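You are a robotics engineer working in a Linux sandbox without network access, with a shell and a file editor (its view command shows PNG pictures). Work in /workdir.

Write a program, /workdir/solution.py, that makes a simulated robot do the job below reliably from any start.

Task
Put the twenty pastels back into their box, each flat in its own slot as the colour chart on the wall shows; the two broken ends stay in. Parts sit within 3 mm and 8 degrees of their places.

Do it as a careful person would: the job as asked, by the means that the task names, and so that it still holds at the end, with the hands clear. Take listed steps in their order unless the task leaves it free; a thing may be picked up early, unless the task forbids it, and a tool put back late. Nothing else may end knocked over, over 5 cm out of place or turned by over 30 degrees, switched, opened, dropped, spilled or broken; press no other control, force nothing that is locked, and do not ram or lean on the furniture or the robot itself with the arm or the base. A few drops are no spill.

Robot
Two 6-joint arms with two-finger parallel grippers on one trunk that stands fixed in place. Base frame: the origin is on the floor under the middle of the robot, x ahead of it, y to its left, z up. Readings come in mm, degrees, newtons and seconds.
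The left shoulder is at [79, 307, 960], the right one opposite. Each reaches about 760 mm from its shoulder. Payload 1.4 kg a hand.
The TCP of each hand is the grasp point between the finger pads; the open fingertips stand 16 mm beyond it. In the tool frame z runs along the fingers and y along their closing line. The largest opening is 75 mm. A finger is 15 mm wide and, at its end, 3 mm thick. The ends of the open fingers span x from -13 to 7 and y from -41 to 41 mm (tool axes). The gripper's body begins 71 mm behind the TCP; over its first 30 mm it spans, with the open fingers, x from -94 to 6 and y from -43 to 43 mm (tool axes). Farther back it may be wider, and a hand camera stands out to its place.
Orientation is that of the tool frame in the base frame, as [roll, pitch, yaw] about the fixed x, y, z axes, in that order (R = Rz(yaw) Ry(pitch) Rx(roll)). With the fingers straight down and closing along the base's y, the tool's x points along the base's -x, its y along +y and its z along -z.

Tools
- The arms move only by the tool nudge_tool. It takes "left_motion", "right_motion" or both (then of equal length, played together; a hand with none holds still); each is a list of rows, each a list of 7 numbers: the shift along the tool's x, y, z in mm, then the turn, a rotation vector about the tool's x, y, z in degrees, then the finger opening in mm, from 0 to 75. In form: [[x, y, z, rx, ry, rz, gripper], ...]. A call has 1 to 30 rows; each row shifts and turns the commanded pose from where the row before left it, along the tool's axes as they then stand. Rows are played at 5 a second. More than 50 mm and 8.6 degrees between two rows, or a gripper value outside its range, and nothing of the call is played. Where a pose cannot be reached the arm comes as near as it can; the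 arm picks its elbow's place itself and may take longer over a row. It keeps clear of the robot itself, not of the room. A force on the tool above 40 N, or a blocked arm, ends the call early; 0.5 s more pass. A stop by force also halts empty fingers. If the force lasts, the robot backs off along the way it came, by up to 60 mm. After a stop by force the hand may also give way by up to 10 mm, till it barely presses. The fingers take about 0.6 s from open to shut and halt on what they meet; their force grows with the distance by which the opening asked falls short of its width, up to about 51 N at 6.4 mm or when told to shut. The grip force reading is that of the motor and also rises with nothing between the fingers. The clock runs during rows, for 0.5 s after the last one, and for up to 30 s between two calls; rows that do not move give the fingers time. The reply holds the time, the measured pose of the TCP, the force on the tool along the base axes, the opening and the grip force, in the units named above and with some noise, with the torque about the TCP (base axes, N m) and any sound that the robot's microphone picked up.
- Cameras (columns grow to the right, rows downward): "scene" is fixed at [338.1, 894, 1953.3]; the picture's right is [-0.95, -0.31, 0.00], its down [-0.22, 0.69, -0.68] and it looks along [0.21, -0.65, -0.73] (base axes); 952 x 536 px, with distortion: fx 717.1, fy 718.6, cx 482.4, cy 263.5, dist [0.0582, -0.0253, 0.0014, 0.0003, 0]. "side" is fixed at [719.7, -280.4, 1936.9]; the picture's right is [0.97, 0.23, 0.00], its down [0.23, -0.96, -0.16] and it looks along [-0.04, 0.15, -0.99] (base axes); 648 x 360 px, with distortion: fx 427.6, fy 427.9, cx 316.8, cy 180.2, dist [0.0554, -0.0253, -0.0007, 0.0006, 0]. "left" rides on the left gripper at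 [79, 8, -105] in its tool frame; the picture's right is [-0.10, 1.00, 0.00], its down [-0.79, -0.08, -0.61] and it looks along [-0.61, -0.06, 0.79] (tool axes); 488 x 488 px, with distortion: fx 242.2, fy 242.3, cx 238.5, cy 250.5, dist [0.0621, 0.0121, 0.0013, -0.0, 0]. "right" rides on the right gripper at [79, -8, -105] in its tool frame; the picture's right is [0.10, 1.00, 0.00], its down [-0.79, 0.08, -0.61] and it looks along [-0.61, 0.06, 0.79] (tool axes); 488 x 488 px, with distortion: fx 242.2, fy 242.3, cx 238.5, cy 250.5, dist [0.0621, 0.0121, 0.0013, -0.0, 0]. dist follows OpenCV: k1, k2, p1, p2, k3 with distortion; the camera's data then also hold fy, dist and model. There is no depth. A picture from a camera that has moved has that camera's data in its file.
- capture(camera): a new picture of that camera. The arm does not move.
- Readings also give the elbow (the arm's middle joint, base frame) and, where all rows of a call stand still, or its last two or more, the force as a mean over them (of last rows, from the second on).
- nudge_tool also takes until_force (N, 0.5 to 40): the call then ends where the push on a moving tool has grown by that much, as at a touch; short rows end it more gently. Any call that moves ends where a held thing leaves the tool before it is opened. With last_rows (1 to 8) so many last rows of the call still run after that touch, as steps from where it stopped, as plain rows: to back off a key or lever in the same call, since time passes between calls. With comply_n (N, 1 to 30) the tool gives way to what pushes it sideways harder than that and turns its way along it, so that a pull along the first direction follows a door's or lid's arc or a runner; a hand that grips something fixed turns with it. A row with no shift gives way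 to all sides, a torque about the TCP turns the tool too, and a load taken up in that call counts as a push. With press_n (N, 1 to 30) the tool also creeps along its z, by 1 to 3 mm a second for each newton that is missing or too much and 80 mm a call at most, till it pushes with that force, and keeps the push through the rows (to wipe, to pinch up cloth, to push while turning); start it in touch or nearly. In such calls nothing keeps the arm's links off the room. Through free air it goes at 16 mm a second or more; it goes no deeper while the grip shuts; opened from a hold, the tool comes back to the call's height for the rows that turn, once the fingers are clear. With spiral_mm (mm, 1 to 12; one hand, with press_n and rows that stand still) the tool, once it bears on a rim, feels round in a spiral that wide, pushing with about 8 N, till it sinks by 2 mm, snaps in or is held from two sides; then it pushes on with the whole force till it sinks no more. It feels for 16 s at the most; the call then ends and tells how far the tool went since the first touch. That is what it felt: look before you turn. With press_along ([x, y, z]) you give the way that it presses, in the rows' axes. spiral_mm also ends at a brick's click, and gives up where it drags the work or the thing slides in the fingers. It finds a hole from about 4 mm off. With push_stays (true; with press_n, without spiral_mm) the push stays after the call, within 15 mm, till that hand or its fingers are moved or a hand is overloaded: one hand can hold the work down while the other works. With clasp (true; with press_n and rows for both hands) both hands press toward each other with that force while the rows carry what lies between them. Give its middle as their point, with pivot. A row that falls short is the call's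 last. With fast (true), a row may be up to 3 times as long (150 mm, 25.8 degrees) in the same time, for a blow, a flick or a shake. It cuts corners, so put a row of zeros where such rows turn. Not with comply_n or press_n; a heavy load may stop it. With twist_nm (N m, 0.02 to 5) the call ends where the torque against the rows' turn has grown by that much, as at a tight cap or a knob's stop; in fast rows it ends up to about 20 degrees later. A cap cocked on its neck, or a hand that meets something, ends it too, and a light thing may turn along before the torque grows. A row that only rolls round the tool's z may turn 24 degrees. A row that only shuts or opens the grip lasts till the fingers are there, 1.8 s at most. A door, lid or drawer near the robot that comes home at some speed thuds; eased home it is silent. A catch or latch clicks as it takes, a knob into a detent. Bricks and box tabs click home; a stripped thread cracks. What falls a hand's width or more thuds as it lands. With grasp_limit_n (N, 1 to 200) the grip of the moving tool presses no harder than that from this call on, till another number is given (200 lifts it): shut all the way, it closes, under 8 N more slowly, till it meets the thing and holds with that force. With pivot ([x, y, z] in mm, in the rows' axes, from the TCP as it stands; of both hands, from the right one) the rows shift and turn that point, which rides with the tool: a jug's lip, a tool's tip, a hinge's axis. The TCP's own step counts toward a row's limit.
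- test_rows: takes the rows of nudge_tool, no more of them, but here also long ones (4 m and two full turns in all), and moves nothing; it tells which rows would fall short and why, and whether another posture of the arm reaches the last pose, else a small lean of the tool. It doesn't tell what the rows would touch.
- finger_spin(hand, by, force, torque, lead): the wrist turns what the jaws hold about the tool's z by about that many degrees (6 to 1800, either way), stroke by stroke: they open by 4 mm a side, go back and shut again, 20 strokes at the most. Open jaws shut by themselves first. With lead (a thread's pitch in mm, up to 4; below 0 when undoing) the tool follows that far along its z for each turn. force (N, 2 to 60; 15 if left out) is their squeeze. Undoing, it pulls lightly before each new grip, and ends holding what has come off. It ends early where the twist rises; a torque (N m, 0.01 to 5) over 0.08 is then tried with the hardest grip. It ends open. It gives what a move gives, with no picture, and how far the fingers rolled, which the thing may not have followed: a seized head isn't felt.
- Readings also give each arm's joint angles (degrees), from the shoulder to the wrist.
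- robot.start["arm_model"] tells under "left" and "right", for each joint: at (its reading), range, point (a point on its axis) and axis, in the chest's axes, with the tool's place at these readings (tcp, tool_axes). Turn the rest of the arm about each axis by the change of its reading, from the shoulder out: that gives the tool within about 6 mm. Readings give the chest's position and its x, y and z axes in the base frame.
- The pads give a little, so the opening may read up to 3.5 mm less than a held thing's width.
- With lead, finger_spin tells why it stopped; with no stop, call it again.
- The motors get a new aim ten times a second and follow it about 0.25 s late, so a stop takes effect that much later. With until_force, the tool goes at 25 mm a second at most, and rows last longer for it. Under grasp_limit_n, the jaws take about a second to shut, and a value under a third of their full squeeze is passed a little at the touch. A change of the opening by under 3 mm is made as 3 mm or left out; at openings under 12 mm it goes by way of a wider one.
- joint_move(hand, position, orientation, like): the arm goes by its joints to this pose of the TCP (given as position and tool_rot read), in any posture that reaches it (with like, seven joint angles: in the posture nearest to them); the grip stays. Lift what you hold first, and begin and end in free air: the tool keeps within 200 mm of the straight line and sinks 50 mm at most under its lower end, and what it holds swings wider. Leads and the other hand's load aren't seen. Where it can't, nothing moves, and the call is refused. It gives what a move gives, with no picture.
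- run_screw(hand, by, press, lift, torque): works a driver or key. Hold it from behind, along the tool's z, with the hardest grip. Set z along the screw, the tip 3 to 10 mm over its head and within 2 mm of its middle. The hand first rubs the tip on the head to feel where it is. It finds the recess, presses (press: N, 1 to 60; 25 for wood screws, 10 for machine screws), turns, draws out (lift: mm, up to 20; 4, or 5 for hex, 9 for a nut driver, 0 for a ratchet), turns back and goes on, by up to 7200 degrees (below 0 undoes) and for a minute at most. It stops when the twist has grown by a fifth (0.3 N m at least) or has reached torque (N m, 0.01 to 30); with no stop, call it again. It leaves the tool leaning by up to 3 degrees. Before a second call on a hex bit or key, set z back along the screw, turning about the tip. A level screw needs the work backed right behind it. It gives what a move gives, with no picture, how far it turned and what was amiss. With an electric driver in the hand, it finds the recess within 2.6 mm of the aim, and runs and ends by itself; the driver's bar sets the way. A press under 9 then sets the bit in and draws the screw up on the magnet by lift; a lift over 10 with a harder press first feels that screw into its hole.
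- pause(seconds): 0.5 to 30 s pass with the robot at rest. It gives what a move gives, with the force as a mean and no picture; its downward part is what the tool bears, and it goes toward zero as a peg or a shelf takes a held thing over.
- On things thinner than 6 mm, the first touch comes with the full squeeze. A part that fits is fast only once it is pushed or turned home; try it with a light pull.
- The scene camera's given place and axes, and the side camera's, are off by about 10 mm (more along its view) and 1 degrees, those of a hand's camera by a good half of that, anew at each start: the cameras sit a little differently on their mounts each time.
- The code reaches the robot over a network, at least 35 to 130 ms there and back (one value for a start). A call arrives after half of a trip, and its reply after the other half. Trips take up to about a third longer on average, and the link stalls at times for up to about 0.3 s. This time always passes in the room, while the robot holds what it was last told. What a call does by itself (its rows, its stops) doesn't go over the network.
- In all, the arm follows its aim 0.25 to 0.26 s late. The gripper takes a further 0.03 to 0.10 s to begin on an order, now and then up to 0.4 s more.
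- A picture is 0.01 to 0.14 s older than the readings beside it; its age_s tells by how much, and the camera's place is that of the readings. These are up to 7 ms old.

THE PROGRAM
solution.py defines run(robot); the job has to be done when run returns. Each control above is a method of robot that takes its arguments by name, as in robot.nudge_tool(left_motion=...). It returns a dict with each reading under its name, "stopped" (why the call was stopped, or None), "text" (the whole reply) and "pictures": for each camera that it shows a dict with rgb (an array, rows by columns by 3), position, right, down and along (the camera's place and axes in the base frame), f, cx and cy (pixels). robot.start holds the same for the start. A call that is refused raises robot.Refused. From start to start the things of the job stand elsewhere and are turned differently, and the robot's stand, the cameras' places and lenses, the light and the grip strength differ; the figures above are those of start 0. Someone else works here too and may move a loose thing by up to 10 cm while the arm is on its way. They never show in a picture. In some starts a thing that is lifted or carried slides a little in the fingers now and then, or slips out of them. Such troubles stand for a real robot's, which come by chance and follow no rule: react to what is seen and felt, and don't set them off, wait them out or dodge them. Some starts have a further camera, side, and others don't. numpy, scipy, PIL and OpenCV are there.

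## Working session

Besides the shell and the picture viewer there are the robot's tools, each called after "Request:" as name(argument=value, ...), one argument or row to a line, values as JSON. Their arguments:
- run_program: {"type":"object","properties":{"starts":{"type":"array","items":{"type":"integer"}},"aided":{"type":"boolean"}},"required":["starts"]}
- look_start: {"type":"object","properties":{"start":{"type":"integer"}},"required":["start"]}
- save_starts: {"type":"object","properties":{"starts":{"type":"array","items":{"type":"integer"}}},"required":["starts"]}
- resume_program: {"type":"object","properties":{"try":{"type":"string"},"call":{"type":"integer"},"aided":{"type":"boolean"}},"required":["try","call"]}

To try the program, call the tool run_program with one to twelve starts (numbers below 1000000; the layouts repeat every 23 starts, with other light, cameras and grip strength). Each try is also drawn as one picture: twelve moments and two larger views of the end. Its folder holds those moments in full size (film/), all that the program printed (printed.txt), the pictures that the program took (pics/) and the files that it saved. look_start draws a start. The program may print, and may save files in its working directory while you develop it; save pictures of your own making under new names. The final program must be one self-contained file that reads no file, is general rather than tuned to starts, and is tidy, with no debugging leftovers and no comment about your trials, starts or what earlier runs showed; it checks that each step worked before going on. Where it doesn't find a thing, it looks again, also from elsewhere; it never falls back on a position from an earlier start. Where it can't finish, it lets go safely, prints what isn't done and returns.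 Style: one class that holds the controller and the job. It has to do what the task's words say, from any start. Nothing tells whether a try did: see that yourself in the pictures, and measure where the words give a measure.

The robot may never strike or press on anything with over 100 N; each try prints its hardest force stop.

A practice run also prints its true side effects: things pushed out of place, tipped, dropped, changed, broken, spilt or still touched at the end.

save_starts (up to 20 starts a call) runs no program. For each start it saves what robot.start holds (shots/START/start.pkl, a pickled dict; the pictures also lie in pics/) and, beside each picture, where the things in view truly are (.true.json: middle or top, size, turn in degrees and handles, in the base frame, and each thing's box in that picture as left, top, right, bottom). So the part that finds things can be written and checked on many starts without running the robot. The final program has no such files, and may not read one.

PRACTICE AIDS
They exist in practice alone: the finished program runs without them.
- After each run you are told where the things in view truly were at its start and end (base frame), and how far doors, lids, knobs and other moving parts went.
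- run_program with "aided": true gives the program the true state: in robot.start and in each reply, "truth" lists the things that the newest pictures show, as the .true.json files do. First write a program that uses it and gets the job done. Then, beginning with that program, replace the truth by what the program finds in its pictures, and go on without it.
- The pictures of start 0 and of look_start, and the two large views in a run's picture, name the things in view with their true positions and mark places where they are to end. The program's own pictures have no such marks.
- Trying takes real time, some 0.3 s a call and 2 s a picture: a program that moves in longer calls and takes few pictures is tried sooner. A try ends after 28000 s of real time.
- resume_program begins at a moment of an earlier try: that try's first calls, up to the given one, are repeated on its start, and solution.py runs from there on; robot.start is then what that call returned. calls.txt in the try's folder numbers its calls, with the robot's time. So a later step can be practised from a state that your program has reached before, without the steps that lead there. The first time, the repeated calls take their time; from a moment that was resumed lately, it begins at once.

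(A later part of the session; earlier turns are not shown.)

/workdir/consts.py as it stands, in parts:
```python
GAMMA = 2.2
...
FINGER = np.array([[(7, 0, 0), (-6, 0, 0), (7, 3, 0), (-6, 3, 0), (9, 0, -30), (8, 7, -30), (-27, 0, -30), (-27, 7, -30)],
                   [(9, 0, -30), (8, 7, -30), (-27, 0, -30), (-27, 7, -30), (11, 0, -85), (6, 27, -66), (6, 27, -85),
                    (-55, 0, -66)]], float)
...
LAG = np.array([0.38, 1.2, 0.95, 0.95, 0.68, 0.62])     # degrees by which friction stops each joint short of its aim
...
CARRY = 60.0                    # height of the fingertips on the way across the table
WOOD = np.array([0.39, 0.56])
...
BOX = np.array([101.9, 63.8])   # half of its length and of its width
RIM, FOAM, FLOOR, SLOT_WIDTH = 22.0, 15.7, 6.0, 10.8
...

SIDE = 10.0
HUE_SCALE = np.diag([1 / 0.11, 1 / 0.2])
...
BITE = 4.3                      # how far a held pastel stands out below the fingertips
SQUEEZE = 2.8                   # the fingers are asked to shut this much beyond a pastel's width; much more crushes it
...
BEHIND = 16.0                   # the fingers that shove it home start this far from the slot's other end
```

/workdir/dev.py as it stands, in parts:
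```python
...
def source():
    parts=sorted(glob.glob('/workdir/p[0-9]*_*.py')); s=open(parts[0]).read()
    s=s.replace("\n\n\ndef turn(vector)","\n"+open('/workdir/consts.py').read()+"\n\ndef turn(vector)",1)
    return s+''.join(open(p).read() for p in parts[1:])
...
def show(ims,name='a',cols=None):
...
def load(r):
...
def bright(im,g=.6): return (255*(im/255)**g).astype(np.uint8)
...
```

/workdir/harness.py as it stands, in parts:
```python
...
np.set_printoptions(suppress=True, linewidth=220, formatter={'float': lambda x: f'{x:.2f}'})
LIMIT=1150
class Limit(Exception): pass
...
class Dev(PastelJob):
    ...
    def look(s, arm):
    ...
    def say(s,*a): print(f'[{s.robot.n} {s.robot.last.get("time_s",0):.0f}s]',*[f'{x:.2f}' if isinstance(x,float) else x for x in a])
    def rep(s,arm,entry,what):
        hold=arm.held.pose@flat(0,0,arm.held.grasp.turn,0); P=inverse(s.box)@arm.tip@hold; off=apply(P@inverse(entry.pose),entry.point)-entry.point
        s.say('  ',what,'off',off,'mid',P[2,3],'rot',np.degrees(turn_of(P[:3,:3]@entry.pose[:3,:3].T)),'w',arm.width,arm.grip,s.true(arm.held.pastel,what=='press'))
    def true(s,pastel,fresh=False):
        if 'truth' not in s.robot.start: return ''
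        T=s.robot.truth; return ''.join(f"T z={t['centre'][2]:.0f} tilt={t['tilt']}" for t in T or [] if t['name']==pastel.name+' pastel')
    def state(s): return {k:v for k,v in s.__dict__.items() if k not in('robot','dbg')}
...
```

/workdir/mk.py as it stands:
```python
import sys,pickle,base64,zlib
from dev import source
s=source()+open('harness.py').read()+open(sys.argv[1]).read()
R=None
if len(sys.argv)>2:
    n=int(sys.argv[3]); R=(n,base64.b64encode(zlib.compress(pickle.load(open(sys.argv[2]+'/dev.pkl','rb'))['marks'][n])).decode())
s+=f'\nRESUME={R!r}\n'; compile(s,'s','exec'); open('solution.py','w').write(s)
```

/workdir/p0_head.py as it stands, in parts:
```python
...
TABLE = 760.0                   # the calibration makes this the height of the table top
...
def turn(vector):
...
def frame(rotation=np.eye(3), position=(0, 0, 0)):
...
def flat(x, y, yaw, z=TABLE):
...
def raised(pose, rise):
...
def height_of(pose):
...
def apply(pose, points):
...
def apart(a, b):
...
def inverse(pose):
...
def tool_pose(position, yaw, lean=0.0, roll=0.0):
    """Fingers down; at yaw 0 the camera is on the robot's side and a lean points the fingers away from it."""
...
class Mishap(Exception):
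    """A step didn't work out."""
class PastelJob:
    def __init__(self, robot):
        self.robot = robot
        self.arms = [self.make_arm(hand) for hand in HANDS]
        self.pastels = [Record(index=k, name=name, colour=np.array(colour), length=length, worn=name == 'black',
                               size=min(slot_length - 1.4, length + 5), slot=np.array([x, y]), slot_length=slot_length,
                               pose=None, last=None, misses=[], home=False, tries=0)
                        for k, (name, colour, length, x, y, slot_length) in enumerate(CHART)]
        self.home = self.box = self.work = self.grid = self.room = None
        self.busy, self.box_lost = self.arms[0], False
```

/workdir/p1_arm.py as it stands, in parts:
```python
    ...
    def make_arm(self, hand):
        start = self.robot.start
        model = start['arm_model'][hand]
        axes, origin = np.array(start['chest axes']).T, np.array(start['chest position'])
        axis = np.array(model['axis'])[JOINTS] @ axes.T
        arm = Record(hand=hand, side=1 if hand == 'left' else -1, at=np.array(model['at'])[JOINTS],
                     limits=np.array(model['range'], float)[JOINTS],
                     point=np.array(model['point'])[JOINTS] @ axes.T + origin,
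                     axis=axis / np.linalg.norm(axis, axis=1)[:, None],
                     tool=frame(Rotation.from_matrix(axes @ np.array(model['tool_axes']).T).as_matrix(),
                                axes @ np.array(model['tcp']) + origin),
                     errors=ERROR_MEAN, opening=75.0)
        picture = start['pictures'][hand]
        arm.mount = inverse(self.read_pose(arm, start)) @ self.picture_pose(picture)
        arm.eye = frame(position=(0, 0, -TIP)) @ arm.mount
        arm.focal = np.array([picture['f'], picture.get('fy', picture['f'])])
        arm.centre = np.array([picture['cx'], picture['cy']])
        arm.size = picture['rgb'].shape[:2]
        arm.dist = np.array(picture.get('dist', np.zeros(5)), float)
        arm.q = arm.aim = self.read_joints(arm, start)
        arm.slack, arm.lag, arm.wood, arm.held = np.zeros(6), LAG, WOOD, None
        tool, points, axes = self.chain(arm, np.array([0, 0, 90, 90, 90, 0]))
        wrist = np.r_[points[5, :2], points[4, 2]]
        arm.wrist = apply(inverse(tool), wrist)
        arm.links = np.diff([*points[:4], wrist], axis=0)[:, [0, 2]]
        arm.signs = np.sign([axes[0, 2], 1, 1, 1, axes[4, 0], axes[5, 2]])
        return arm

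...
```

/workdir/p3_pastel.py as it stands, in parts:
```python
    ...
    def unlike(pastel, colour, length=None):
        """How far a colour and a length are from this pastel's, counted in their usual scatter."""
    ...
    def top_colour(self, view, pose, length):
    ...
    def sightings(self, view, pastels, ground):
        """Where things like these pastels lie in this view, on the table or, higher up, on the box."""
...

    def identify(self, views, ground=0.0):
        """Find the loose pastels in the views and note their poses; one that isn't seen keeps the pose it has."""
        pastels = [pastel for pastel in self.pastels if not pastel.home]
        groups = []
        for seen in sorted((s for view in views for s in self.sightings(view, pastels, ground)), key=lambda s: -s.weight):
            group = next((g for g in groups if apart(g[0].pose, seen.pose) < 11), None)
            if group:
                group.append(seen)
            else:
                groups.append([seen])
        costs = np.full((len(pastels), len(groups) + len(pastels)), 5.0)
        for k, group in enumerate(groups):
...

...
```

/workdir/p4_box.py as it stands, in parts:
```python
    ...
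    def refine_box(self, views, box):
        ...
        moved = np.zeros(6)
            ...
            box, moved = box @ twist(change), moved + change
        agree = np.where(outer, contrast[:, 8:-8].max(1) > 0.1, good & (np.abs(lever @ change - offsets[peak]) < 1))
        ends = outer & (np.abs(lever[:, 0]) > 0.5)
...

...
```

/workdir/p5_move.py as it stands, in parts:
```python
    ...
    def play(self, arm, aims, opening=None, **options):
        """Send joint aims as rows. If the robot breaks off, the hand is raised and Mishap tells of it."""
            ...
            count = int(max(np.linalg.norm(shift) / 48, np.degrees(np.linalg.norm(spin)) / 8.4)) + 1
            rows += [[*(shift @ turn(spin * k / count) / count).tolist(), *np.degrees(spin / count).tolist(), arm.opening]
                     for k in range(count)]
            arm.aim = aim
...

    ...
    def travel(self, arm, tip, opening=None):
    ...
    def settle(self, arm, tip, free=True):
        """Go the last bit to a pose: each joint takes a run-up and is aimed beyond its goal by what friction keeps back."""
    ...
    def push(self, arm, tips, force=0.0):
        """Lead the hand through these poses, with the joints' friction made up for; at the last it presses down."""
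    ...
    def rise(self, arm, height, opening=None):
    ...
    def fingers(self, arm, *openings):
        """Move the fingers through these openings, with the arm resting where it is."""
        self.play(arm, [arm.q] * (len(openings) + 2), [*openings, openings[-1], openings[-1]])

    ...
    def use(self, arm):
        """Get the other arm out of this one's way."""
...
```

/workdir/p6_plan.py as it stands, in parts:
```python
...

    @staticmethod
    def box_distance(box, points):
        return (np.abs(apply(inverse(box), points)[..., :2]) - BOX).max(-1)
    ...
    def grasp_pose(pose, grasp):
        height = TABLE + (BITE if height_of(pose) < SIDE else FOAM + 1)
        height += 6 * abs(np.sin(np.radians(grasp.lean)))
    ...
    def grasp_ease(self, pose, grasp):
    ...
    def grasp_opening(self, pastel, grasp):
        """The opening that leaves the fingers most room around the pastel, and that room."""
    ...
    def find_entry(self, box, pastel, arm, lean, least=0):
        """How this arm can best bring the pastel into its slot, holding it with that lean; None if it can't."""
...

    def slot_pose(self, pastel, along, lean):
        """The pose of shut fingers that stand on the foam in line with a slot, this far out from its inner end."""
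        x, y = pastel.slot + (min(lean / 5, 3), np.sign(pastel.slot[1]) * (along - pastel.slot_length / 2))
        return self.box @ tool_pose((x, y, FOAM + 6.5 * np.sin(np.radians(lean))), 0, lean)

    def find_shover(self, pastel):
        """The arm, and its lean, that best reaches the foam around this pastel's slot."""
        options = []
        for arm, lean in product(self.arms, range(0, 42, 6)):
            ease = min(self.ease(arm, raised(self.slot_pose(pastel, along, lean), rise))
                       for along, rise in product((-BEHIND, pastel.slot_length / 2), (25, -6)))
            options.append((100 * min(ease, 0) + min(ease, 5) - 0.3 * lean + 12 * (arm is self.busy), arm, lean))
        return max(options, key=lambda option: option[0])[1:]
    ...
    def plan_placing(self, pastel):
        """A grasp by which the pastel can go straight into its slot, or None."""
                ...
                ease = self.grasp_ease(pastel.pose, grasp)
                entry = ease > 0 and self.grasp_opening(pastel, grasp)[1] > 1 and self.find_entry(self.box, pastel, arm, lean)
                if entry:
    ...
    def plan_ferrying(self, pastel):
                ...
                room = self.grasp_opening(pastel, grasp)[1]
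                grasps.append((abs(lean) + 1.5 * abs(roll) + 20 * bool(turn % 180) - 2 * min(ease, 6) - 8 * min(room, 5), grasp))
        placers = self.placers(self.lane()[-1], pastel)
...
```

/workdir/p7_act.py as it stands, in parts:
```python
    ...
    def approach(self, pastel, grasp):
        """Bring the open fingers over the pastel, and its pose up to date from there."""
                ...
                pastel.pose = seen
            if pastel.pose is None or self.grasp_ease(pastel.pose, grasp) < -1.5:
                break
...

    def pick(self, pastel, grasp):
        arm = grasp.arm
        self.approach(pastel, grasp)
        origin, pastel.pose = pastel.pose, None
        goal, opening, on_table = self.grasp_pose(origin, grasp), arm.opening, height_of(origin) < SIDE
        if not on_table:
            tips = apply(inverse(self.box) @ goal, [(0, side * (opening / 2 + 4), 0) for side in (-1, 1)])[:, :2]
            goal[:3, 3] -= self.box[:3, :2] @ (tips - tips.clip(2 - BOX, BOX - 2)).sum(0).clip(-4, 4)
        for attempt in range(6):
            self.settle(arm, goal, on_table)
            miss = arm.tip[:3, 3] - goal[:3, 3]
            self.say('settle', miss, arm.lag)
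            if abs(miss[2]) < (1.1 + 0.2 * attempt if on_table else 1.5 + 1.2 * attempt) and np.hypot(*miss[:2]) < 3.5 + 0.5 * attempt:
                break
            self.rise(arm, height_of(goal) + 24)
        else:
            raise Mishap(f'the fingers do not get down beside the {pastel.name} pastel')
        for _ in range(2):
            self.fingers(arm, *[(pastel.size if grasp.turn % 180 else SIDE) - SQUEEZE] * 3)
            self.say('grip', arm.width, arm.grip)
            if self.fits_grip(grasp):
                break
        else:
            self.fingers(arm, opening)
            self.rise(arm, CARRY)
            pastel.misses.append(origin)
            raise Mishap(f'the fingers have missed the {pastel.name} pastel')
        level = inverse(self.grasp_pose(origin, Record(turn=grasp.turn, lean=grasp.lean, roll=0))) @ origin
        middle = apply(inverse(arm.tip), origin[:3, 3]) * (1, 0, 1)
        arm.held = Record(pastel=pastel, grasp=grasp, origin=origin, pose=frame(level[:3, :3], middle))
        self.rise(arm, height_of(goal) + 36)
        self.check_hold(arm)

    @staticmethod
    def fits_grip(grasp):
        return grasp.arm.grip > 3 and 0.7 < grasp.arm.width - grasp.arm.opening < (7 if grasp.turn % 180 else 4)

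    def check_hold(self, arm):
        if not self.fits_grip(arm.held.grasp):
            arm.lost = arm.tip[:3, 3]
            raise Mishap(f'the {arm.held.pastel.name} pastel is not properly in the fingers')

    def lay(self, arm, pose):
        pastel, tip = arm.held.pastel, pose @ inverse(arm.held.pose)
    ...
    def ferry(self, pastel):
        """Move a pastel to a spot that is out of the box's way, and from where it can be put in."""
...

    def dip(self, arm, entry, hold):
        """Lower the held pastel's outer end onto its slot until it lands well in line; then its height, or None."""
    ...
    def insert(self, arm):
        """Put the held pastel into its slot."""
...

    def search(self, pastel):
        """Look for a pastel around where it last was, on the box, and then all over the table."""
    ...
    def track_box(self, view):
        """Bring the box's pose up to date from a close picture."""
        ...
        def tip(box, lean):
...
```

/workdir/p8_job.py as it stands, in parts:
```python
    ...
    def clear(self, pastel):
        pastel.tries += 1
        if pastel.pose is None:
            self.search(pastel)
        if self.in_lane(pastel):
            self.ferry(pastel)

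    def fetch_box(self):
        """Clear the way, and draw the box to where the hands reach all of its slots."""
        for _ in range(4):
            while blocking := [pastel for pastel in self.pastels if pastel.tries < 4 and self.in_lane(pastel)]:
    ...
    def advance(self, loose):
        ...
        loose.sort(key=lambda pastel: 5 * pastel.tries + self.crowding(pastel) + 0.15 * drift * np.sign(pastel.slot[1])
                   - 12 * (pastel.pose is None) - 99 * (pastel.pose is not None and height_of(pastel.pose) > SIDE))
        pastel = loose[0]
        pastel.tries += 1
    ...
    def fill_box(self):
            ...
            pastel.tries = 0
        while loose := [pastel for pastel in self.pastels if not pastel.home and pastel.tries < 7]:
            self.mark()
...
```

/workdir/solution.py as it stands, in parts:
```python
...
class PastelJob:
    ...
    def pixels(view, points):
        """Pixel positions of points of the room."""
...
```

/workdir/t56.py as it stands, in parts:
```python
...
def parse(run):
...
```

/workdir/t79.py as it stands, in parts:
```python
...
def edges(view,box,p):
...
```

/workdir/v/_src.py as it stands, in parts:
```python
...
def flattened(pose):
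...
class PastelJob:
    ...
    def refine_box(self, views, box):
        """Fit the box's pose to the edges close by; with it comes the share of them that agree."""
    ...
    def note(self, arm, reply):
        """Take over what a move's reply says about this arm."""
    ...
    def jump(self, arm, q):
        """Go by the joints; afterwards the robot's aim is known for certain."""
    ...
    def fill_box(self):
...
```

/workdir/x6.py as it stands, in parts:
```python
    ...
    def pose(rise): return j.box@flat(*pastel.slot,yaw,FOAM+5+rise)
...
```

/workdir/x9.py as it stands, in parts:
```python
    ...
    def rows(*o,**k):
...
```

```bash
cd /workdir; mkdir -p old/ctx7; cp p*_*.py consts.py harness.py old/ctx7/; grep -h FERRY runs/020*/printed.txt runs/015*/printed.txt | awk '{for(i=1;i<=NF;i++) if($i=="left"||$i=="right") print $(i+1)%180, $(i+2), $(i+3)}' | sort | uniq -c
python3 - <<'E'
import re
def sub(f,a,b,n=1):
    s=open(f).read(); assert s.count(a)>=1,(f,a); open(f,'w').write(s.replace(a,b,n))
# head
sub('p0_head.py',"pose=None, last=None, misses=[], home=False, tries=0)","pose=None, last=None, misses=[], entered=False, home=False, tries=0, fumbles=0)")
sub('p1_arm.py',"arm.slack, arm.lag, arm.wood, arm.held = np.zeros(6), LAG, WOOD, None","arm.slack, arm.lag, arm.wood, arm.held, arm.offsets = np.zeros(6), LAG, WOOD, None, []")
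# play / fingers
sub('p5_move.py',"""            rows += [[*(shift @ turn(spin * k / count) / count).tolist(), *np.degrees(spin / count).tolist(), arm.opening]
                     for k in range(count)]""","""            rows += [[*np.round(np.r_[shift @ turn(spin * k / count), np.degrees(spin)] / count, 4).tolist(), arm.opening]
                     for k in range(count)]""")
sub('p5_move.py',"""        \"\"\"Move the fingers through these openings, with the arm resting where it is.\"\"\"
        self.play(arm, [arm.q] * (len(openings) + 2), [*openings, openings[-1], openings[-1]])""",
"""        \"\"\"Let the arm rest where it is, and then move the fingers through these openings.\"\"\"
        if np.abs(arm.aim - arm.q).max() > 0.15:
            self.play(arm, [arm.q] * 2)
        self.play(arm, [arm.aim] * len(openings), openings)""")
# identify
sub('p3_pastel.py',"""        costs = np.full((len(pastels), len(groups) + len(pastels)), 5.0)""","""        costs = np.outer([5 if pastel.pose is None else 2.5 for pastel in pastels], np.ones(len(groups) + len(pastels)))""")
sub('p3_pastel.py',"""    def identify(self, views, ground=0.0):
        \"\"\"Find the loose pastels in the views and note their poses; one that isn't seen keeps the pose it has.\"\"\"
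        pastels = [pastel for pastel in self.pastels if not pastel.home]""","""    def identify(self, views):
        \"\"\"Find the pastels on the table in the views and note their poses; one that isn't seen keeps the pose it has.\"\"\"
        pastels = [pastel for pastel in self.pastels if not pastel.entered]""")
sub('p3_pastel.py',"self.sightings(view, pastels, ground)), key","self.sightings(view, pastels, 0)), key")
open('p4_box.py','a').write('''
    def find_edge(self, view, pose, points, way, first, last):
        """How far from these points of a thing, along that way, the picture's colour changes most steeply."""
        offsets = np.arange(first - 1, last + 1.05, 0.1)
        where = self.pixels(view, apply(pose, np.array(points) + offsets[:, None, None] * way))[..., ::-1].T
        light = (view.rgb / np.float32(255)) ** GAMMA
        profiles = [map_coordinates(light[..., k], where, order=1).mean(0) for k in range(3)]
        return offsets[10 + np.linalg.norm(gaussian_filter1d(profiles, 5, order=1), axis=0)[10:-10].argmax()]

    def centre_hold(self, view):
        """Bring up to date how far off the hand's middle the fingers hold a pastel, going by its two upper edges."""
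        arm, held = view.arm, view.arm.held
        places = np.sign(held.pose[0, 0]) * (held.pastel.size / 2 - np.linspace(5, 12, 12))
        right, left = [self.find_edge(view, view.tip @ held.pose, [(x, y, SIDE / 2) for x in places], (0, 1, 0), -2.5, 2.5)
                       for y in (-SIDE / 2, SIDE / 2)]
        if abs(left - right) < 0.55 and not held.pastel.worn:
            arm.offsets.append(held.pose[1, 3] + held.pose[1, 1] * (left + right) / 2)
        held.pose[1, 3] = np.median(arm.offsets[-9:] or [0])

    def slot_state(self, view, pastel):
        """What a slanting view from the front shows of a pastel in its slot, going by where its far edge appears."""
        outward = np.sign(pastel.slot[1]) * pastel.size * (0.7 if pastel.worn else 1)
        inner, outer = [self.find_edge(view, self.box, [(*pastel.slot + (0, part * outward), FOAM) for part in parts],
                                       (1, 0, 0), 2.5, 13) for parts in (np.linspace(-0.25, -0.1, 9), np.linspace(0.2, 0.35, 9))]
        colour = self.top_colour(view, raised(self.on_slot(pastel), -SIDE / 2), pastel.length)
        self.dbg = inner, outer, colour, None if colour is None else self.unlike(pastel, colour)
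        if max(abs(inner - SIDE / 2), abs(outer - SIDE / 2)) > 1.1:
            return 'raised' if inner > outer + 1.2 else 'askew'
        return 'flat' if colour is not None and self.unlike(pastel, colour) < 6 else 'empty'
''')
# planning
sub('p6_plan.py',"""        for arm, lean in product(self.arms, range(0, 42, 6)):""","""        for arm, lean in product(self.arms, range(15, 42, 5)):""")
sub('p6_plan.py',"- 0.3 * lean + 12 * (arm is self.busy), arm, lean))","- 0.5 * lean + 6 * (arm is self.busy), arm, lean))")
sub('p6_plan.py',"entry = ease > 0 and self.grasp_opening(pastel, grasp)[1] > 1 and self.find_entry(self.box, pastel, arm, lean)",
"""entry = (ease > 2 * pastel.fumbles and self.grasp_opening(pastel, grasp)[1] > 1
                         and self.find_entry(self.box, pastel, arm, lean))""")
sub('p6_plan.py',"""                grasps.append((abs(lean) + 1.5 * abs(roll) + 20 * bool(turn % 180) - 2 * min(ease, 6) - 8 * min(room, 5), grasp))""",
"""                grasps.append((abs(lean) + 1.5 * abs(roll) + 20 * bool(turn % 180) - 8 * min(room, 5)
                               - (2 + 3 * pastel.fumbles) * min(ease, 6), grasp))""")
sub('p6_plan.py',"height = TABLE + (BITE if height_of(pose) < SIDE else FOAM + 1)","height = TABLE + (BITE if height_of(pose) < SIDE else FOAM)")
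s=open('p7_act.py').read()
a=s.index("    def pick(self"); b=s.index("    def lay(self")
s=s[:a]+'''    def pick(self, pastel, grasp):
        arm = grasp.arm
        pastel.fumbles += 1
        self.approach(pastel, grasp)
        origin, pastel.pose = pastel.pose, None
        goal, opening, on_table = self.grasp_pose(origin, grasp), arm.opening, height_of(origin) < SIDE
        if not on_table:
            tips = apply(inverse(self.box) @ goal, [(0, side * (opening / 2 + 4), 0) for side in (-1, 1)])[:, :2]
            goal[:3, 3] -= self.box[:3, :2] @ (tips - tips.clip(2 - BOX, BOX - 2)).sum(0).clip(-4, 4)
            pastel.entered = apart(origin, self.on_slot(pastel)) < 20
        for attempt in range(6):
            self.settle(arm, raised(goal, 0 if on_table else -2), on_table)
            miss = arm.tip[:3, 3] - goal[:3, 3]
            self.say('settle', miss, arm.lag)
            if ((abs(miss[2]) < 1.1 + 0.2 * attempt if on_table else miss[2] < 0.3 + 0.8 * attempt)
                    and np.hypot(*miss[:2]) < 3.5 + 0.5 * attempt):
                break
            self.rise(arm, height_of(goal) + 24)
        else:
            raise Mishap(f'the fingers do not get down beside the {pastel.name} pastel')
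        if not self.grip(arm, pastel.size + 1 if grasp.turn % 180 else SIDE if on_table else DIAGONAL):
            self.fingers(arm, opening)
            self.rise(arm, CARRY)
            pastel.misses.append(origin)
            raise Mishap(f'the fingers have missed the {pastel.name} pastel')
        level = inverse(self.grasp_pose(origin, Record(turn=grasp.turn, lean=grasp.lean, roll=0))) @ origin
        middle = apply(inverse(arm.tip), origin[:3, 3]) * (1, 0, 1)
        arm.held = Record(pastel=pastel, grasp=grasp, origin=origin, pose=frame(level[:3, :3], middle))
        self.rise(arm, height_of(goal) + 36)
        self.check_hold(arm)
        pastel.entered, pastel.fumbles = False, 0

    def grip(self, arm, widest):
        """Shut the fingers gently on something that is this wide at the most; tells whether they hold it."""
        opening = widest - SQUEEZE
        for attempt in range(5):
            if attempt:
                self.fingers(arm, min(arm.width + 5, 75))
            self.fingers(arm, opening)
            self.say('grip', opening, arm.width, arm.grip)
            holds = arm.grip > 5 and arm.width - opening > 1.5
            if holds and arm.grip < GENTLE or not holds and attempt and opening == SIDE - SQUEEZE:
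                break
            if not holds:
                opening = max(arm.width - 2.2, SIDE - SQUEEZE)
        return holds and self.holds(arm)

    @staticmethod
    def holds(arm):
        return arm.grip > 3 and 0.7 < arm.width - arm.opening < 4

    def check_hold(self, arm):
        if not self.holds(arm):
            arm.lost = arm.tip[:3, 3]
            raise Mishap(f'the {arm.held.pastel.name} pastel is not properly in the fingers')

'''+s[b:]
s=s.replace("self.grasp_ease(pastel.pose, grasp) < -1.5:","self.grasp_ease(pastel.pose, grasp) < -2.2:")
a=s.index("    def dip(self"); b=s.index("    def search(self")
s=s[:a]+'''    def hover(self, arm, place):
        """Bring the hand to this pose over the box, and the box's pose up to date from there; gives the picture."""
        for _ in range(3):
            self.settle(arm, self.box @ place)
            view = self.look(arm)
            self.track_box(view)
            if apart(arm.tip, self.box @ place) < 8:
                break
        return view

    def dip(self, arm, entry, shift):
        """Lower the held pastel's outer end onto its slot; gives how far off that end is seen to be."""
        hold = arm.held.pose @ flat(0, 0, arm.held.grasp.turn, 0)
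        self.settle(arm, self.box @ frame(position=shift) @ entry.pose @ inverse(hold), False)
        self.check_hold(arm)
        self.rep(arm, entry, 'read')
        view = self.look(arm)
        self.track_box(view)
        self.centre_hold(view)
        self.rep(arm, entry, 'dip')
        hold = arm.held.pose @ flat(0, 0, arm.held.grasp.turn, 0)
        return apply(inverse(self.box) @ arm.tip @ hold @ inverse(entry.pose), entry.point) - entry.point

    def enter(self, arm):
        """Get the outer end of the held pastel into its slot, and let go of it there."""
        held, pastel = arm.held, arm.held.pastel
        entry = self.find_entry(self.box, pastel, arm, held.grasp.lean, -3)
        if entry is None:
            raise Mishap(f'the slot of the {pastel.name} pastel is out of reach')
        self.say('INSERT', pastel.name, arm.hand, held.grasp.lean, entry.merit)
        over = raised(entry.pose @ inverse(held.pose @ flat(0, 0, held.grasp.turn, 0)), 16)
        self.travel(arm, self.box @ raised(over, 20))
        self.centre_hold(self.hover(arm, over))
        shift, presses = np.array([0, 0, -4.0]), 0
        for attempt in range(14):
            off = self.dip(arm, entry, shift)
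            if abs(off[0]) < 0.5 + 0.02 * attempt and abs(off[1]) < (1.2 if pastel.worn else 3) and off[2] < -1.5 + 0.1 * attempt:
                self.push(arm, [raised(arm.tip, part * min(-9 - off[2], -2)) for part in (0.3, 0.6, 1)], 3)
                self.rep(arm, entry, 'press')
                if apply(inverse(self.box) @ arm.tip, held.pose[:3, 3])[2] < FOAM + 3.1 - 0.6 * presses:
                    self.fingers(arm, 16)
                    arm.held, pastel.entered, pastel.misses = None, True, []
                    return self.rise(arm, FOAM + 30)
                presses += 1
            shift[:2] -= (0.5 if attempt < 3 else 0.3) * off[:2].clip(-2, 2)
            self.rise(arm, over[2, 3])
            if presses == 2:
                break
        raise Mishap(f'the {pastel.name} pastel does not go into its slot')

    def on_slot(self, pastel):
        return self.box @ flat(*pastel.slot, 90, FOAM + SIDE / 2)

    def shove(self, arm, pastel, lean, beyond):
        """Push the pastel's raised end along until it drops, by opening the fingers behind it."""
        self.settle(arm, self.box @ raised(self.slot_pose(pastel, -BEHIND, lean), 3), False)
        place = apply(inverse(self.box), arm.tip[:3, 3])
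        gap = (pastel.slot[1] - place[1]) * np.sign(pastel.slot[1]) - pastel.slot_length / 2
        self.say('   shove from', place[0] - pastel.slot[0], gap, place[2] - FOAM, arm.hand, lean, self.true(pastel))
        reach = 2 * (gap + beyond - 3)
        self.fingers(arm, reach / 2, reach, 0)

    def pat(self, arm, pastel, lean, force):
        """Press the pastel down near its inner end; tells whether it feels level with the foam."""
        place = self.box @ self.slot_pose(pastel, 11, lean)
        self.push(arm, [raised(arm.tip, 10), raised(arm.tip, 20), raised(place, 23)])
        self.settle(arm, raised(place, -5), False)
        height = apply(inverse(self.box) @ arm.tip, FINGER[0, :4])[:, 2].min()
        if force and height > FOAM + 1.6:
            self.push(arm, [raised(arm.tip, -3), raised(arm.tip, -6)], force)
            height = apply(inverse(self.box) @ arm.tip, FINGER[0, :4])[:, 2].min()
        self.say('PAT', pastel.name, height, force, self.true(pastel, True))
        self.rise(arm, FOAM + 30)
        return height < FOAM + 1.6

    def seat(self, pastel):
        """Get a pastel that has entered its slot to lie flat in it; failing that, note where it is to be picked up."""
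        arm, lean = self.find_shover(pastel)
        over, level = raised(self.slot_pose(pastel, -BEHIND, lean), 25), pastel.worn
        self.use(arm)
        self.travel(arm, self.box @ raised(over, 20), 0)
        for attempt in range(4):
            state = self.slot_state(self.hover(arm, over), pastel)
            self.say('STATE', pastel.name, state, *self.dbg, self.true(pastel))
            if state == 'flat' and level:
                pastel.home = True
                return
            if state == 'empty' or attempt == 3 or state == 'askew' and attempt:
                break
            if state != 'flat':
                self.shove(arm, pastel, lean, 2 + attempt)
            level = self.pat(arm, pastel, lean, 3 * attempt)
            self.push(arm, [self.box @ raised(over, 18)])
        pastel.entered, pastel.last = False, self.on_slot(pastel)[:3, 3]
        pastel.pose = None if state == 'empty' else self.on_slot(pastel)
        raise Mishap(f'the {pastel.name} pastel does not lie flat in its slot')

'''+s[b:]
open('p7_act.py','w').write(s)
sub('p6_plan.py',"""        \"\"\"The pose of shut fingers that stand""","""        \"\"\"The pose in the box of shut fingers that stand""")
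sub('p6_plan.py',"    def slot_pose(self, pastel, along, lean):","    @staticmethod\n    def slot_pose(pastel, along, lean):")
sub('p6_plan.py',"return self.box @ tool_pose((x, y, FOAM + 6.5","return tool_pose((x, y, FOAM + 6.5")
sub('p6_plan.py',"raised(self.slot_pose(pastel, along, lean), rise))","self.box @ raised(self.slot_pose(pastel, along, lean), rise))")
sub('p6_plan.py',"product((-BEHIND, pastel.slot_length / 2), (25, -6)))","product((-BEHIND, 11), (25, -6)))")
sub('consts.py',"LEANS =","GENTLE = 27.0                   # a grip that reads more newtons than this is made anew\nLEANS =")
sub('consts.py',"SIDE = 10.0","SIDE, DIAGONAL = 10.0, 14.1")
sub('p8_job.py',"""        if pastel.pose is None:
            self.search(pastel)
        grasp = self.plan_placing(pastel)
        if grasp is None:
            self.ferry(pastel)
        else:
            self.pick(pastel, grasp)
            self.insert(grasp.arm)""","""        if not pastel.entered:
            if pastel.pose is None:
                self.search(pastel)
            grasp = self.plan_placing(pastel)
            if grasp is None:
                return self.ferry(pastel)
            self.pick(pastel, grasp)
            self.enter(grasp.arm)
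        self.seat(pastel)""")
sub('p8_job.py',"- 12 * (pastel.pose is None) - 99 * (pastel.pose is not None and height_of(pastel.pose) > SIDE))",
"- 12 * (pastel.pose is None)\n                   - 99 * (pastel.entered or pastel.pose is not None and height_of(pastel.pose) > SIDE))")
sub('p8_job.py',"pastel.tries < 7]","pastel.tries < 10]")
sub('harness.py',"LIMIT=1150","LIMIT=1500")
sub('harness.py','''f"T z={t['centre'][2]:.0f} tilt={t['tilt']}"''','''f"T z={t['centre'][2]:.0f} tilt={t['tilt']} foot={t['foot_top_z'][0]-760:.0f}"''')
sub('harness.py',"'w',arm.width,arm.grip,","'w',arm.width,arm.grip,'b',arm.held.pose[1,3],")
E
python3 mk.py x4.py && python3 -c "import ast;ast.parse(open('solution.py').read())"; grep -n "pose is None\|\.pose\b" p8_job.py | head -20
```

```text
      5 0 -14 0
      5 0 0 -10
     88 0 0 0
      2 0 0 10
     15 0 14 0
      4 0 26 0
      1 0 38 10
38:        self.say('missing', [p.name for p in self.pastels if p.pose is None], self.home[:2, 3], self.work[:2, 3])
41:        return pastel.pose is None or min(self.box_distance(box, apply(pastel.pose, self.corners(pastel.size))).min()
46:        if pastel.pose is None:
67:        if pastel.pose is None:
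69:        room = self.loose_room(apply(pastel.pose, [(0, -15, 0), (0, 15, 0)]), pastel, [self.box]).min()
70:        return max(8 - room, 0) - 0.004 * self.busy.side * pastel.pose[1, 3]
76:                   - 12 * (pastel.pose is None)
77:                   - 99 * (pastel.entered or pastel.pose is not None and height_of(pastel.pose) > SIDE))
83:            if pastel.pose is None:
```

```bash
cd /workdir; cat > x10.py <<'E'

LIMIT=170
def experiment(j):
    for p in j.pastels: p.entered=False; p.fumbles=0
    for a in j.arms: a.offsets=[]; j.jump(a,a.q)
    j.fill_box()
E
python3 mk.py x10.py runs/020_start122 170
cat > t70.py <<'E'
import re,sys,glob
for d in sorted(glob.glob('runs/%s*'%sys.argv[1])):
    if not glob.glob(d+'/printed.txt'): continue
    L=open(d+'/printed.txt').read().split('\n'); print('==',d)
    cur=''; g=''; rows=[]
    for l in L:
        m=re.match(r'\[(\d+) \d+s\] +(.*)',l)
        if not m:
            if l.strip('. '): rows.append((1,cur)); cur=''; rows.append((1,l[:170]))
            continue
        n,t=m.groups()
        T=re.search(r'T z=(-?\d+) tilt=(\S+)',t); T=f'{int(T[1])-760}/{float(T[2]):.0f}' if T else '?'
        if t.startswith('grip'): a=t.split(); g+=f' g{float(a[3]):.0f}' if a[1]=='7.20' else f' G{float(a[1]):.1f}:{a[2]}/{float(a[3]):.0f}'
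        elif t.startswith('INSERT'):
            rows.append((0,cur)); a=t.split(); cur=f'{n:>4} {" ".join(a[1:-3])[:9]:9} {a[-3][0]}{a[-2]:>3}{g}'; g=''
        elif t.startswith('dip') : 
            o=re.search(r'off \[(.*?)\]',t)[1].split(); last=f' d({float(o[0]):.1f},{float(o[1]):.1f},{float(o[2]):.1f}) {T}'; cur+='.'
        elif t.startswith('press'):
            mid=re.search(r'mid (\S+)',t)[1]; cur+=last+f' P{float(mid):.1f} {T}'
        elif t.startswith('shove from'): cur+=' S'
        elif t.startswith('STATE'):
            a=re.search(r'(flat|raised|askew|empty) (\S+) (\S+)',t); cur+=f' |{a[1][0].upper()}{float(a[2]):.1f},{float(a[3]):.1f} {T}'
        elif t.startswith('PAT'):
            h=re.search(r'(\d+\.\d+) \d',t)[1]; cur+=f' pat{float(h):.1f}'
        elif t.startswith(('MISHAP','HEARD','box from','pushed','box off')): rows.append((1,cur)); cur=''; rows.append((1,f'{n:>4} {g} {t[:120]}')); g=''
        elif t.startswith('FERRY'): g=''
    rows.append((0,cur))
    for k,(f,r) in enumerate(rows):
        good=re.fullmatch(r'[^|G]*\|R[^|]* S pat\S+ \|F\S+ (11/0|\?)',r) and r.count('P')==1
        if r and (len(sys.argv)<3 or not good): print(r)
    print('calls',n,'inserts',sum('INSERT' in l for l in L))
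E
```

```text
(no output)
```

Request:
resume_program(
  try="020_start122",
  call=170,
  aided=true,
)

```text
start 122: the program ran to its end; ended at 545 s after 170 calls; force stops 0; side effects: pastel box was pushed out of place; picture: runs/024_start122/film.png
truly, at the start (base frame, mm): black pastel middle [379.0, 165.0, 765.0], turned 151.0 degrees; dark grey pastel middle [539.0, 118.0, 765.0], turned -72.0 degrees; umber pastel middle [528.0, -158.0, 765.0], turned -142.0 degrees; navy blue pastel middle [359.0, -435.0, 765.0], turned 147.0 degrees; royal blue pastel middle [408.0, -163.0, 765.0], turned -65.0 degrees; sky blue pastel middle [515.0, -101.0, 765.0], turned 170.0 degrees; dark green pastel middle [377.0, 35.0, 765.0], turned 140.0 degrees; teal pastel middle [445.0, -283.0, 765.0], turned 3.0 degrees; light green pastel middle [499.0, -355.0, 765.0], turned -15.0 degrees; yellow pastel middle [495.0, 77.0, 765.0], turned -96.0 degrees; dark brown pastel middle [388.0, -320.0, 765.0], turned -71.0 degrees; sienna pastel middle [518.0, -416.0, 765.0], turned 30.0 degrees; violet pastel middle [545.0, 20.0, 765.0], turned -131.0 degrees; magenta pastel middle [369.0, -79.0, 765.0], turned -15.0 degrees; red pastel middle [431.0, -403.0, 765.0], turned -101.0 degrees; dark orange pastel middle [443.0, 36.0, 765.0], turned 7.0 degrees
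truly, at the end (base frame, mm): black pastel middle [379.0, 165.0, 765.0], turned 151.0 degrees; dark grey pastel middle [539.0, 118.0, 765.0], turned -72.0 degrees; umber pastel middle [517.0, -241.0, 765.0], turned -119.0 degrees; navy blue pastel middle [359.0, -435.0, 765.0], turned 147.0 degrees; royal blue pastel middle [368.0, -20.0, 765.0], turned -178.0 degrees; sky blue pastel middle [376.0, -512.0, 765.0], turned 121.0 degrees; dark green pastel middle [377.0, 35.0, 765.0], turned 140.0 degrees; teal pastel middle [445.0, -283.0, 765.0], turned 3.0 degrees; light green pastel middle [499.0, -355.0, 765.0], turned -15.0 degrees; yellow pastel middle [495.0, 77.0, 765.0], turned -96.0 degrees; dark brown pastel middle [358.0, -151.0, 776.0], turned -85.0 degrees; sienna pastel middle [377.0, -150.0, 771.0], turned 95.0 degrees; violet pastel middle [545.0, 20.0, 765.0], turned -131.0 degrees; magenta pastel middle [416.0, -146.0, 771.0], turned 95.0 degrees; red pastel middle [436.0, -143.0, 771.0], turned -85.0 degrees; dark orange pastel middle [443.0, 36.0, 765.0], turned 7.0 degrees
00 rot [0.03 -0.01 -0.06] w 9.40 16.90 b 0.50 T z=782 tilt=10 foot=12
[336 540s] box [0.49 -0.35] 0.62 0.01 0.94 drift [4.79 5.17] 2.27
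[336 540s]    dip off [-0.13 -0.46 -4.25] mid 20.87 rot [0.05 -0.01 -0.18] w 9.40 16.90 b 0.45 T z=782 tilt=10 foot=12
[337 541s]    press off [-0.99 -1.72 -9.19] mid 15.87 rot [-0.10 0.08 -0.24] w 9.40 16.60 b 0.45 T z=777 tilt=10 foot=8
call limit
......................................................................................................................................................
......................................................................................................................................................
......................................................................................................................................................
......................................................................................................................................................
......................................................................................................................................................
......................................................................................................................................................
......................................................................................................................................................
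......................................................................................................................................................
......................................................................................................................................................
......................................................................................................................................................
......................................................................................................................................................
......................................................................................................................................................
......................................................................................................................................................
......................................................................................................................................................
```

```bash
cd /workdir; python3 t70.py 024; cat > t90.py <<'E'
import re,sys,glob,numpy as np
for d in sorted(glob.glob('runs/%s*'%sys.argv[1])):
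    if not glob.glob(d+'/printed.txt'): continue
    for l in open(d+'/printed.txt'):
        m=re.match(r'\[(\d+) \d+s\] +(.*)',l)
        if not m: continue
        n,t=m.groups()
        if not int(sys.argv[2])<=int(n)<=int(sys.argv[3]): continue
        v=lambda k:' '.join(f'{float(x):5.1f}' for x in re.search(k+r' \[(.*?)\]',t)[1].split())
        T=re.search(r'T z=.*',t); T=T[0][4:] if T else ''
        if t.startswith('INSERT'): print(n,t)
        elif t.startswith('read'): r=v('off')
        elif t.startswith('dip'): print('  read',r,' seen',v('off'),re.search(r' b \S+',t)[0],T)
        elif t.startswith('press'): print('  PRESS',v('off'),T)
E
python3 t90.py 024 0 999; grep STATE runs/024*/printed.txt | cut -c1-130
```

```text
== runs/024_start122
 187 magenta   r  0 g32 g32 g32 g31 g32. d(-0.1,-0.1,-4.4) 21/10 P15.7 17/10 |R11.0,6.9 16/11 S pat14.9 |F5.7,5.7 11/0
 226 sienna    r  0 g31 g31 g31 g32 g32.... d(-0.1,-0.2,-4.5) 21/10 P15.0 16/10 |R11.3,7.3 16/11 S pat15.2 |F5.4,5.6 11/0
 274 red       r  0 g32 g31 g32 g31 g31... d(0.2,-0.2,-3.2) 22/9 P15.4 17/9
 294  MISHAP the box is not where it was
 301  MISHAP the box is not where it was
 |R10.8,6.7 16/10 S pat15.0 |F5.2,5.2 11/0
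 330 dark brow r  0 g32 g17. d(-0.1,-0.5,-4.2) 22/10 P15.9 17/10
call limit
calls 337 inserts 4
187 INSERT magenta right 0 8
  read  -0.7  -0.5  -4.2  seen  -0.1  -0.1  -4.4  b 0.42 781 tilt=10 foot=12
  PRESS  -0.6  -1.0  -9.3 777 tilt=10 foot=7
226 INSERT sienna right 0 8
  read  -0.8  -1.0  -5.3  seen  -0.6  -0.8  -5.7  b 0.45 780 tilt=10 foot=11
  read  -1.2  -0.9  -3.5  seen   1.0  -0.3  -3.3  b 0.45 782 tilt=10 foot=13
  read  -2.0  -1.0  -3.5  seen  -1.6  -0.9  -3.6  b 0.47 782 tilt=10 foot=13
  read  -0.6   0.2  -4.2  seen  -0.1  -0.2  -4.5  b 0.50 781 tilt=10 foot=12
  PRESS  -1.2  -1.0  -9.9 776 tilt=10 foot=7
274 INSERT red right 0 8
  read   0.5  -0.4  -1.6  seen   1.2  -0.5  -1.8  b 0.45 784 tilt=10 foot=15
  read  -0.9   0.4  -2.4  seen  -0.6   0.2  -2.4  b 0.45 783 tilt=9 foot=14
  read  -0.8  -0.4  -3.4  seen   0.2  -0.2  -3.2  b 0.50 782 tilt=9 foot=13
  PRESS  -0.7  -1.5  -9.5 777 tilt=9 foot=7
330 INSERT dark brown right 0 8
  read  -0.3  -0.9  -4.1  seen  -0.1  -0.5  -4.2  b 0.45 782 tilt=10 foot=12
  PRESS  -1.0  -1.7  -9.2 777 tilt=10 foot=8
[201 347s] STATE magenta raised 11.00 6.90 [0.49 -1.31 0.19] 0.10 T z=776 tilt=11 foot=6
[210 362s] STATE magenta flat 5.70 5.70 [0.43 -1.26 0.09] 1.07 T z=771 tilt=0 foot=6
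[249 415s] STATE sienna raised 11.30 7.30 [0.13 -0.29 -0.21] 0.52 T z=776 tilt=11 foot=6
[258 430s] STATE sienna flat 5.40 5.60 [0.08 -0.34 -0.32] 1.43 T z=771 tilt=0 foot=6
[308 496s] STATE red raised 10.80 6.70 [0.74 -0.52 -0.02] 0.13 T z=776 tilt=10 foot=6
[317 511s] STATE red flat 5.20 5.20 [0.62 -0.52 -0.09] 1.40 T z=771 tilt=0 foot=6
```

```bash
cd /workdir; cat > t91.py <<'E'
from dev import *
j,V,L=load(sys.argv[1]); ims=[]
for n in map(int,sys.argv[2:]):
    v=V[n]
    for q,h in zip(j.pastels,v.homes): q.home=h
    s,b=j.refine_box([v],flattened(v.box)); print(n,round(s,2),np.round(j.dbg.shares,2),j.dbg.moved); d=j.dbg
    im=cv2.resize(bright(v.rgb),None,fx=2,fy=2,interpolation=cv2.INTER_CUBIC)
    for p,a in zip(j.pixels(v,apply(b,d.points)),d.agree): cv2.circle(im,tuple(np.int32(p*2+.5)),2,(0,255,0) if a else (255,0,0),-1)
    ims.append(im[:720,100:900])
show(ims)
E
python3 t91.py 024 294 301; grep -n "box \[" runs/024*/printed.txt | awk '{print $8}' | sort -n | head -8 | tr '\n' ' '
```

```text
294 0.0 [  0.95   0.99   0.34] [  0.39  -0.56  -0.11  -0.10  -0.04  -0.01]
301 0.0 [  0.93   0.99   0.34] [ -0.28   0.37  -0.14  -0.10  -0.03   0.02]
0.79 0.80 0.91 0.91 0.93 0.94 0.94 0.94 
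```

View /workdir/v/a.png

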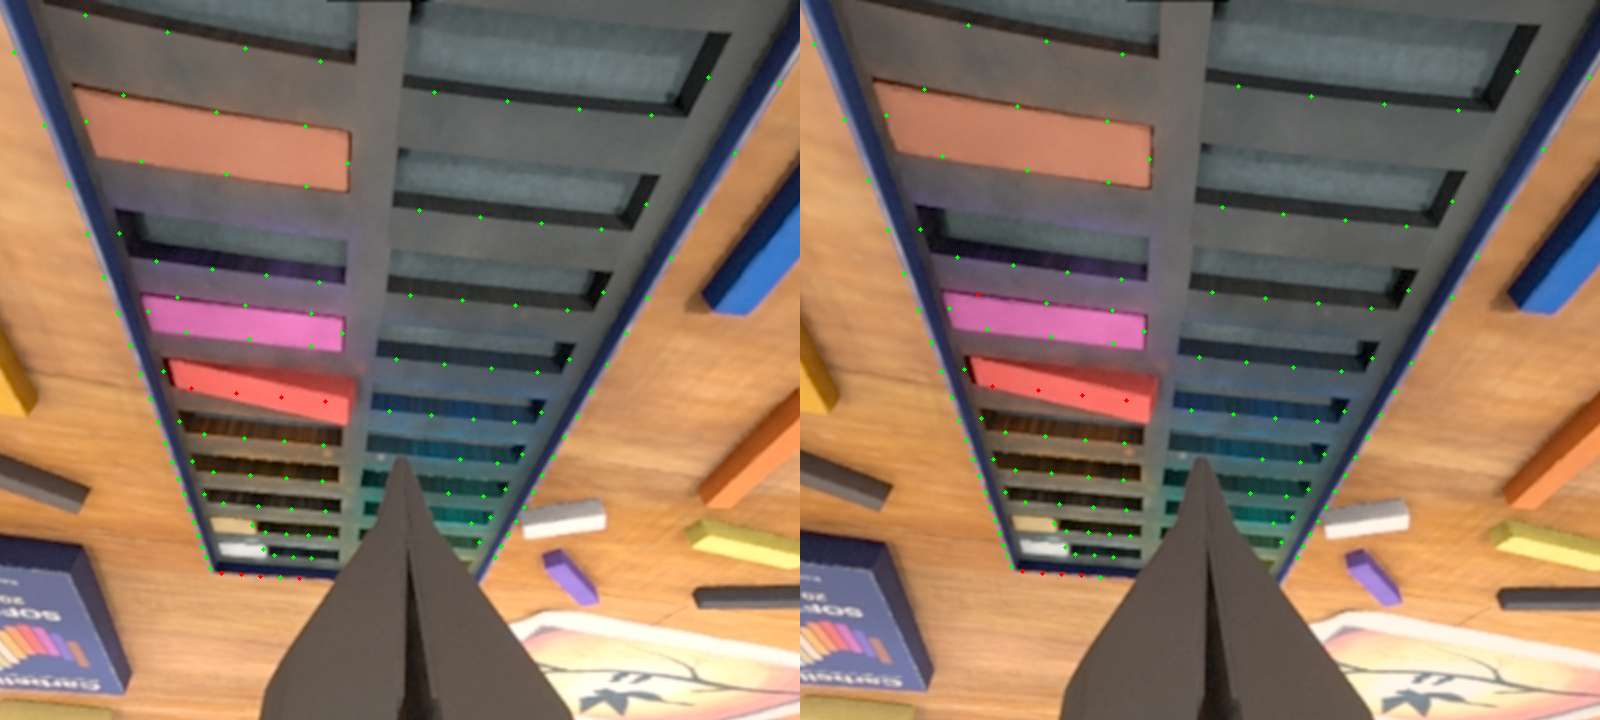

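```bash
cd /workdir; sed -i 's/agree = np.where(outer, contrast\[:, 8:-8\].max(1) > 0.1, /agree = np.where(outer, contrast[:, 8:-8].max(1) > 0.1 * weight, /' p4_box.py; python3 t91.py 024 294 301
cat > x9.py <<'E'

LIMIT=420
def experiment(j):
    for p in j.pastels: p.entered=False; p.fumbles=0
    for a in j.arms: a.offsets=[]; j.jump(a,a.q)
    arm=j.arms[1]
    def rows(*o,**k):
        t=j.robot.last['time_s']; r=j.robot.nudge_tool(right_motion=[[0,0,0,0,0,0,x] for x in o],**k); j.note(arm,r); arm.opening=o[-1]
        if r['stopped'] or r.get('heard'): raise Mishap('broke')
        return f"{arm.width}/{arm.grip:.0f}({r['time_s']-t:.1f})"
    names=iter(['sienna','red','dark brown','teal','light green','magenta','navy blue','sky blue'])
    def new():
        p=next(p for p in j.pastels if p.name==name) if (name:=next(names)) else 0
        g=Record(arm=arm,turn=0,lean=0,roll=0)
        if j.grasp_ease(p.pose,g)<2: g.turn=180
        j.approach(p,g); goal=j.grasp_pose(p.pose,g); j.settle(arm,goal); j.play(arm,[arm.q]*2); print('new',name)
    def series(pre,X,N,**k):
        out=[]
        for _ in range(N):
            try:
                rows(pre,**k); out.append(rows(X))
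            except Mishap:
                out.append('BROKE'); rows(26); j.jump(arm,arm.q); j.rise(arm,60); new()
        print(pre,X,k,*out)
    new()
    series(26,7.2,7); series(26,7.2,7,grasp_limit_n=200); series(26,7.2,5)
    j.rise(arm,60); series(26,7.2,6); new(); series(26,7.2,7)
    j.rise(arm,60); series(26,0,2); new(); series(26,7.2,7)
    j.rise(arm,60); series(26,4,3); new(); series(26,7.2,7)
    series(26,7.6,7); series(26,6.8,7); series(26,6.4,7)
E
python3 mk.py x9.py runs/020_start122 170
```

```text
294 0.93 [  0.95   0.99   0.86] [  0.39  -0.56  -0.11  -0.10  -0.04  -0.01]
301 0.93 [  0.93   0.99   0.86] [ -0.28   0.37  -0.14  -0.10  -0.03   0.02]
```

Request:
resume_program(
  try="020_start122",
  call=170,
)

```text
start 122: the program ran to its end; ended at 505 s after 169 calls; force stops 0; side effects: pastel box was pushed out of place; pastel teal is still touched; picture: runs/025_start122/film.png
truly, at the start (base frame, mm): black pastel middle [379.0, 165.0, 765.0], turned 151.0 degrees; dark grey pastel middle [539.0, 118.0, 765.0], turned -72.0 degrees; umber pastel middle [528.0, -158.0, 765.0], turned -142.0 degrees; navy blue pastel middle [359.0, -435.0, 765.0], turned 147.0 degrees; royal blue pastel middle [408.0, -163.0, 765.0], turned -65.0 degrees; sky blue pastel middle [515.0, -101.0, 765.0], turned 170.0 degrees; dark green pastel middle [377.0, 35.0, 765.0], turned 140.0 degrees; teal pastel middle [445.0, -283.0, 765.0], turned 3.0 degrees; light green pastel middle [499.0, -355.0, 765.0], turned -15.0 degrees; yellow pastel middle [495.0, 77.0, 765.0], turned -96.0 degrees; dark brown pastel middle [388.0, -320.0, 765.0], turned -71.0 degrees; sienna pastel middle [518.0, -416.0, 765.0], turned 30.0 degrees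; violet pastel middle [545.0, 20.0, 765.0], turned -131.0 degrees; magenta pastel middle [369.0, -79.0, 765.0], turned -15.0 degrees; red pastel middle [431.0, -403.0, 765.0], turned -101.0 degrees; dark orange pastel middle [443.0, 36.0, 765.0], turned 7.0 degrees
truly, at the end (base frame, mm): black pastel middle [379.0, 165.0, 765.0], turned 151.0 degrees; dark grey pastel middle [539.0, 118.0, 765.0], turned -72.0 degrees; umber pastel middle [517.0, -241.0, 765.0], turned -119.0 degrees; navy blue pastel middle [359.0, -435.0, 765.0], turned 147.0 degrees; royal blue pastel middle [368.0, -20.0, 765.0], turned -178.0 degrees; sky blue pastel middle [376.0, -512.0, 765.0], turned 121.0 degrees; dark green pastel middle [377.0, 35.0, 765.0], turned 140.0 degrees; teal pastel middle [445.0, -284.0, 765.0], turned 3.0 degrees; light green pastel middle [499.0, -355.0, 765.0], turned -15.0 degrees; yellow pastel middle [495.0, 77.0, 765.0], turned -96.0 degrees; dark brown pastel middle [383.0, -321.0, 765.0], turned -71.0 degrees; sienna pastel middle [513.0, -423.0, 765.0], turned 24.0 degrees; violet pastel middle [545.0, 20.0, 765.0], turned -131.0 degrees; magenta pastel middle [425.0, -481.0, 765.0], turned 1.0 degrees; red pastel middle [408.0, -398.0, 765.0], turned -104.0 degrees; dark orange pastel middle [443.0, 36.0, 765.0], turned 7.0 degrees

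new teal
26 7.2 {} 9.1/31(1.2) 9.1/31(1.2) 9.1/32(1.2) 9.1/31(1.2) 9.1/32(1.2) 9.1/31(1.2) 9.1/32(1.2)
26 7.6 {} 9.1/31(1.2) 9.1/32(1.2) 9.1/31(1.2) 9.1/31(1.2) 9.1/31(1.3) 9.1/31(1.2) 9.1/31(1.2)
26 6.8 {} 9.1/33(1.0) 9.1/34(1.0) 9.3/20(1.6) 9.3/21(1.5) 9.3/20(1.5) 9.3/21(1.5) 9.3/20(1.5)
26 6.4 {} 9.1/33(1.0) 9.1/26(1.5) 9.1/25(1.5) 9.1/26(1.5) 9.1/25(1.5) 9.1/25(1.5) 9.1/26(1.6)
......................................................................................................................................................
......................................................................................................................................................
......................................................................................................................................................
......................................................................................................................................................
......................................................................................................................................................
......................................................................................................................................................
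......................................................................................................................................................
......................................................................................................................................................
......................................................................................................................................................
......................................................................................................................................................
......................................................................................................................................................
......................................................................................................................................................
......................................................................................................................................................
......................................................................................................................................................
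```

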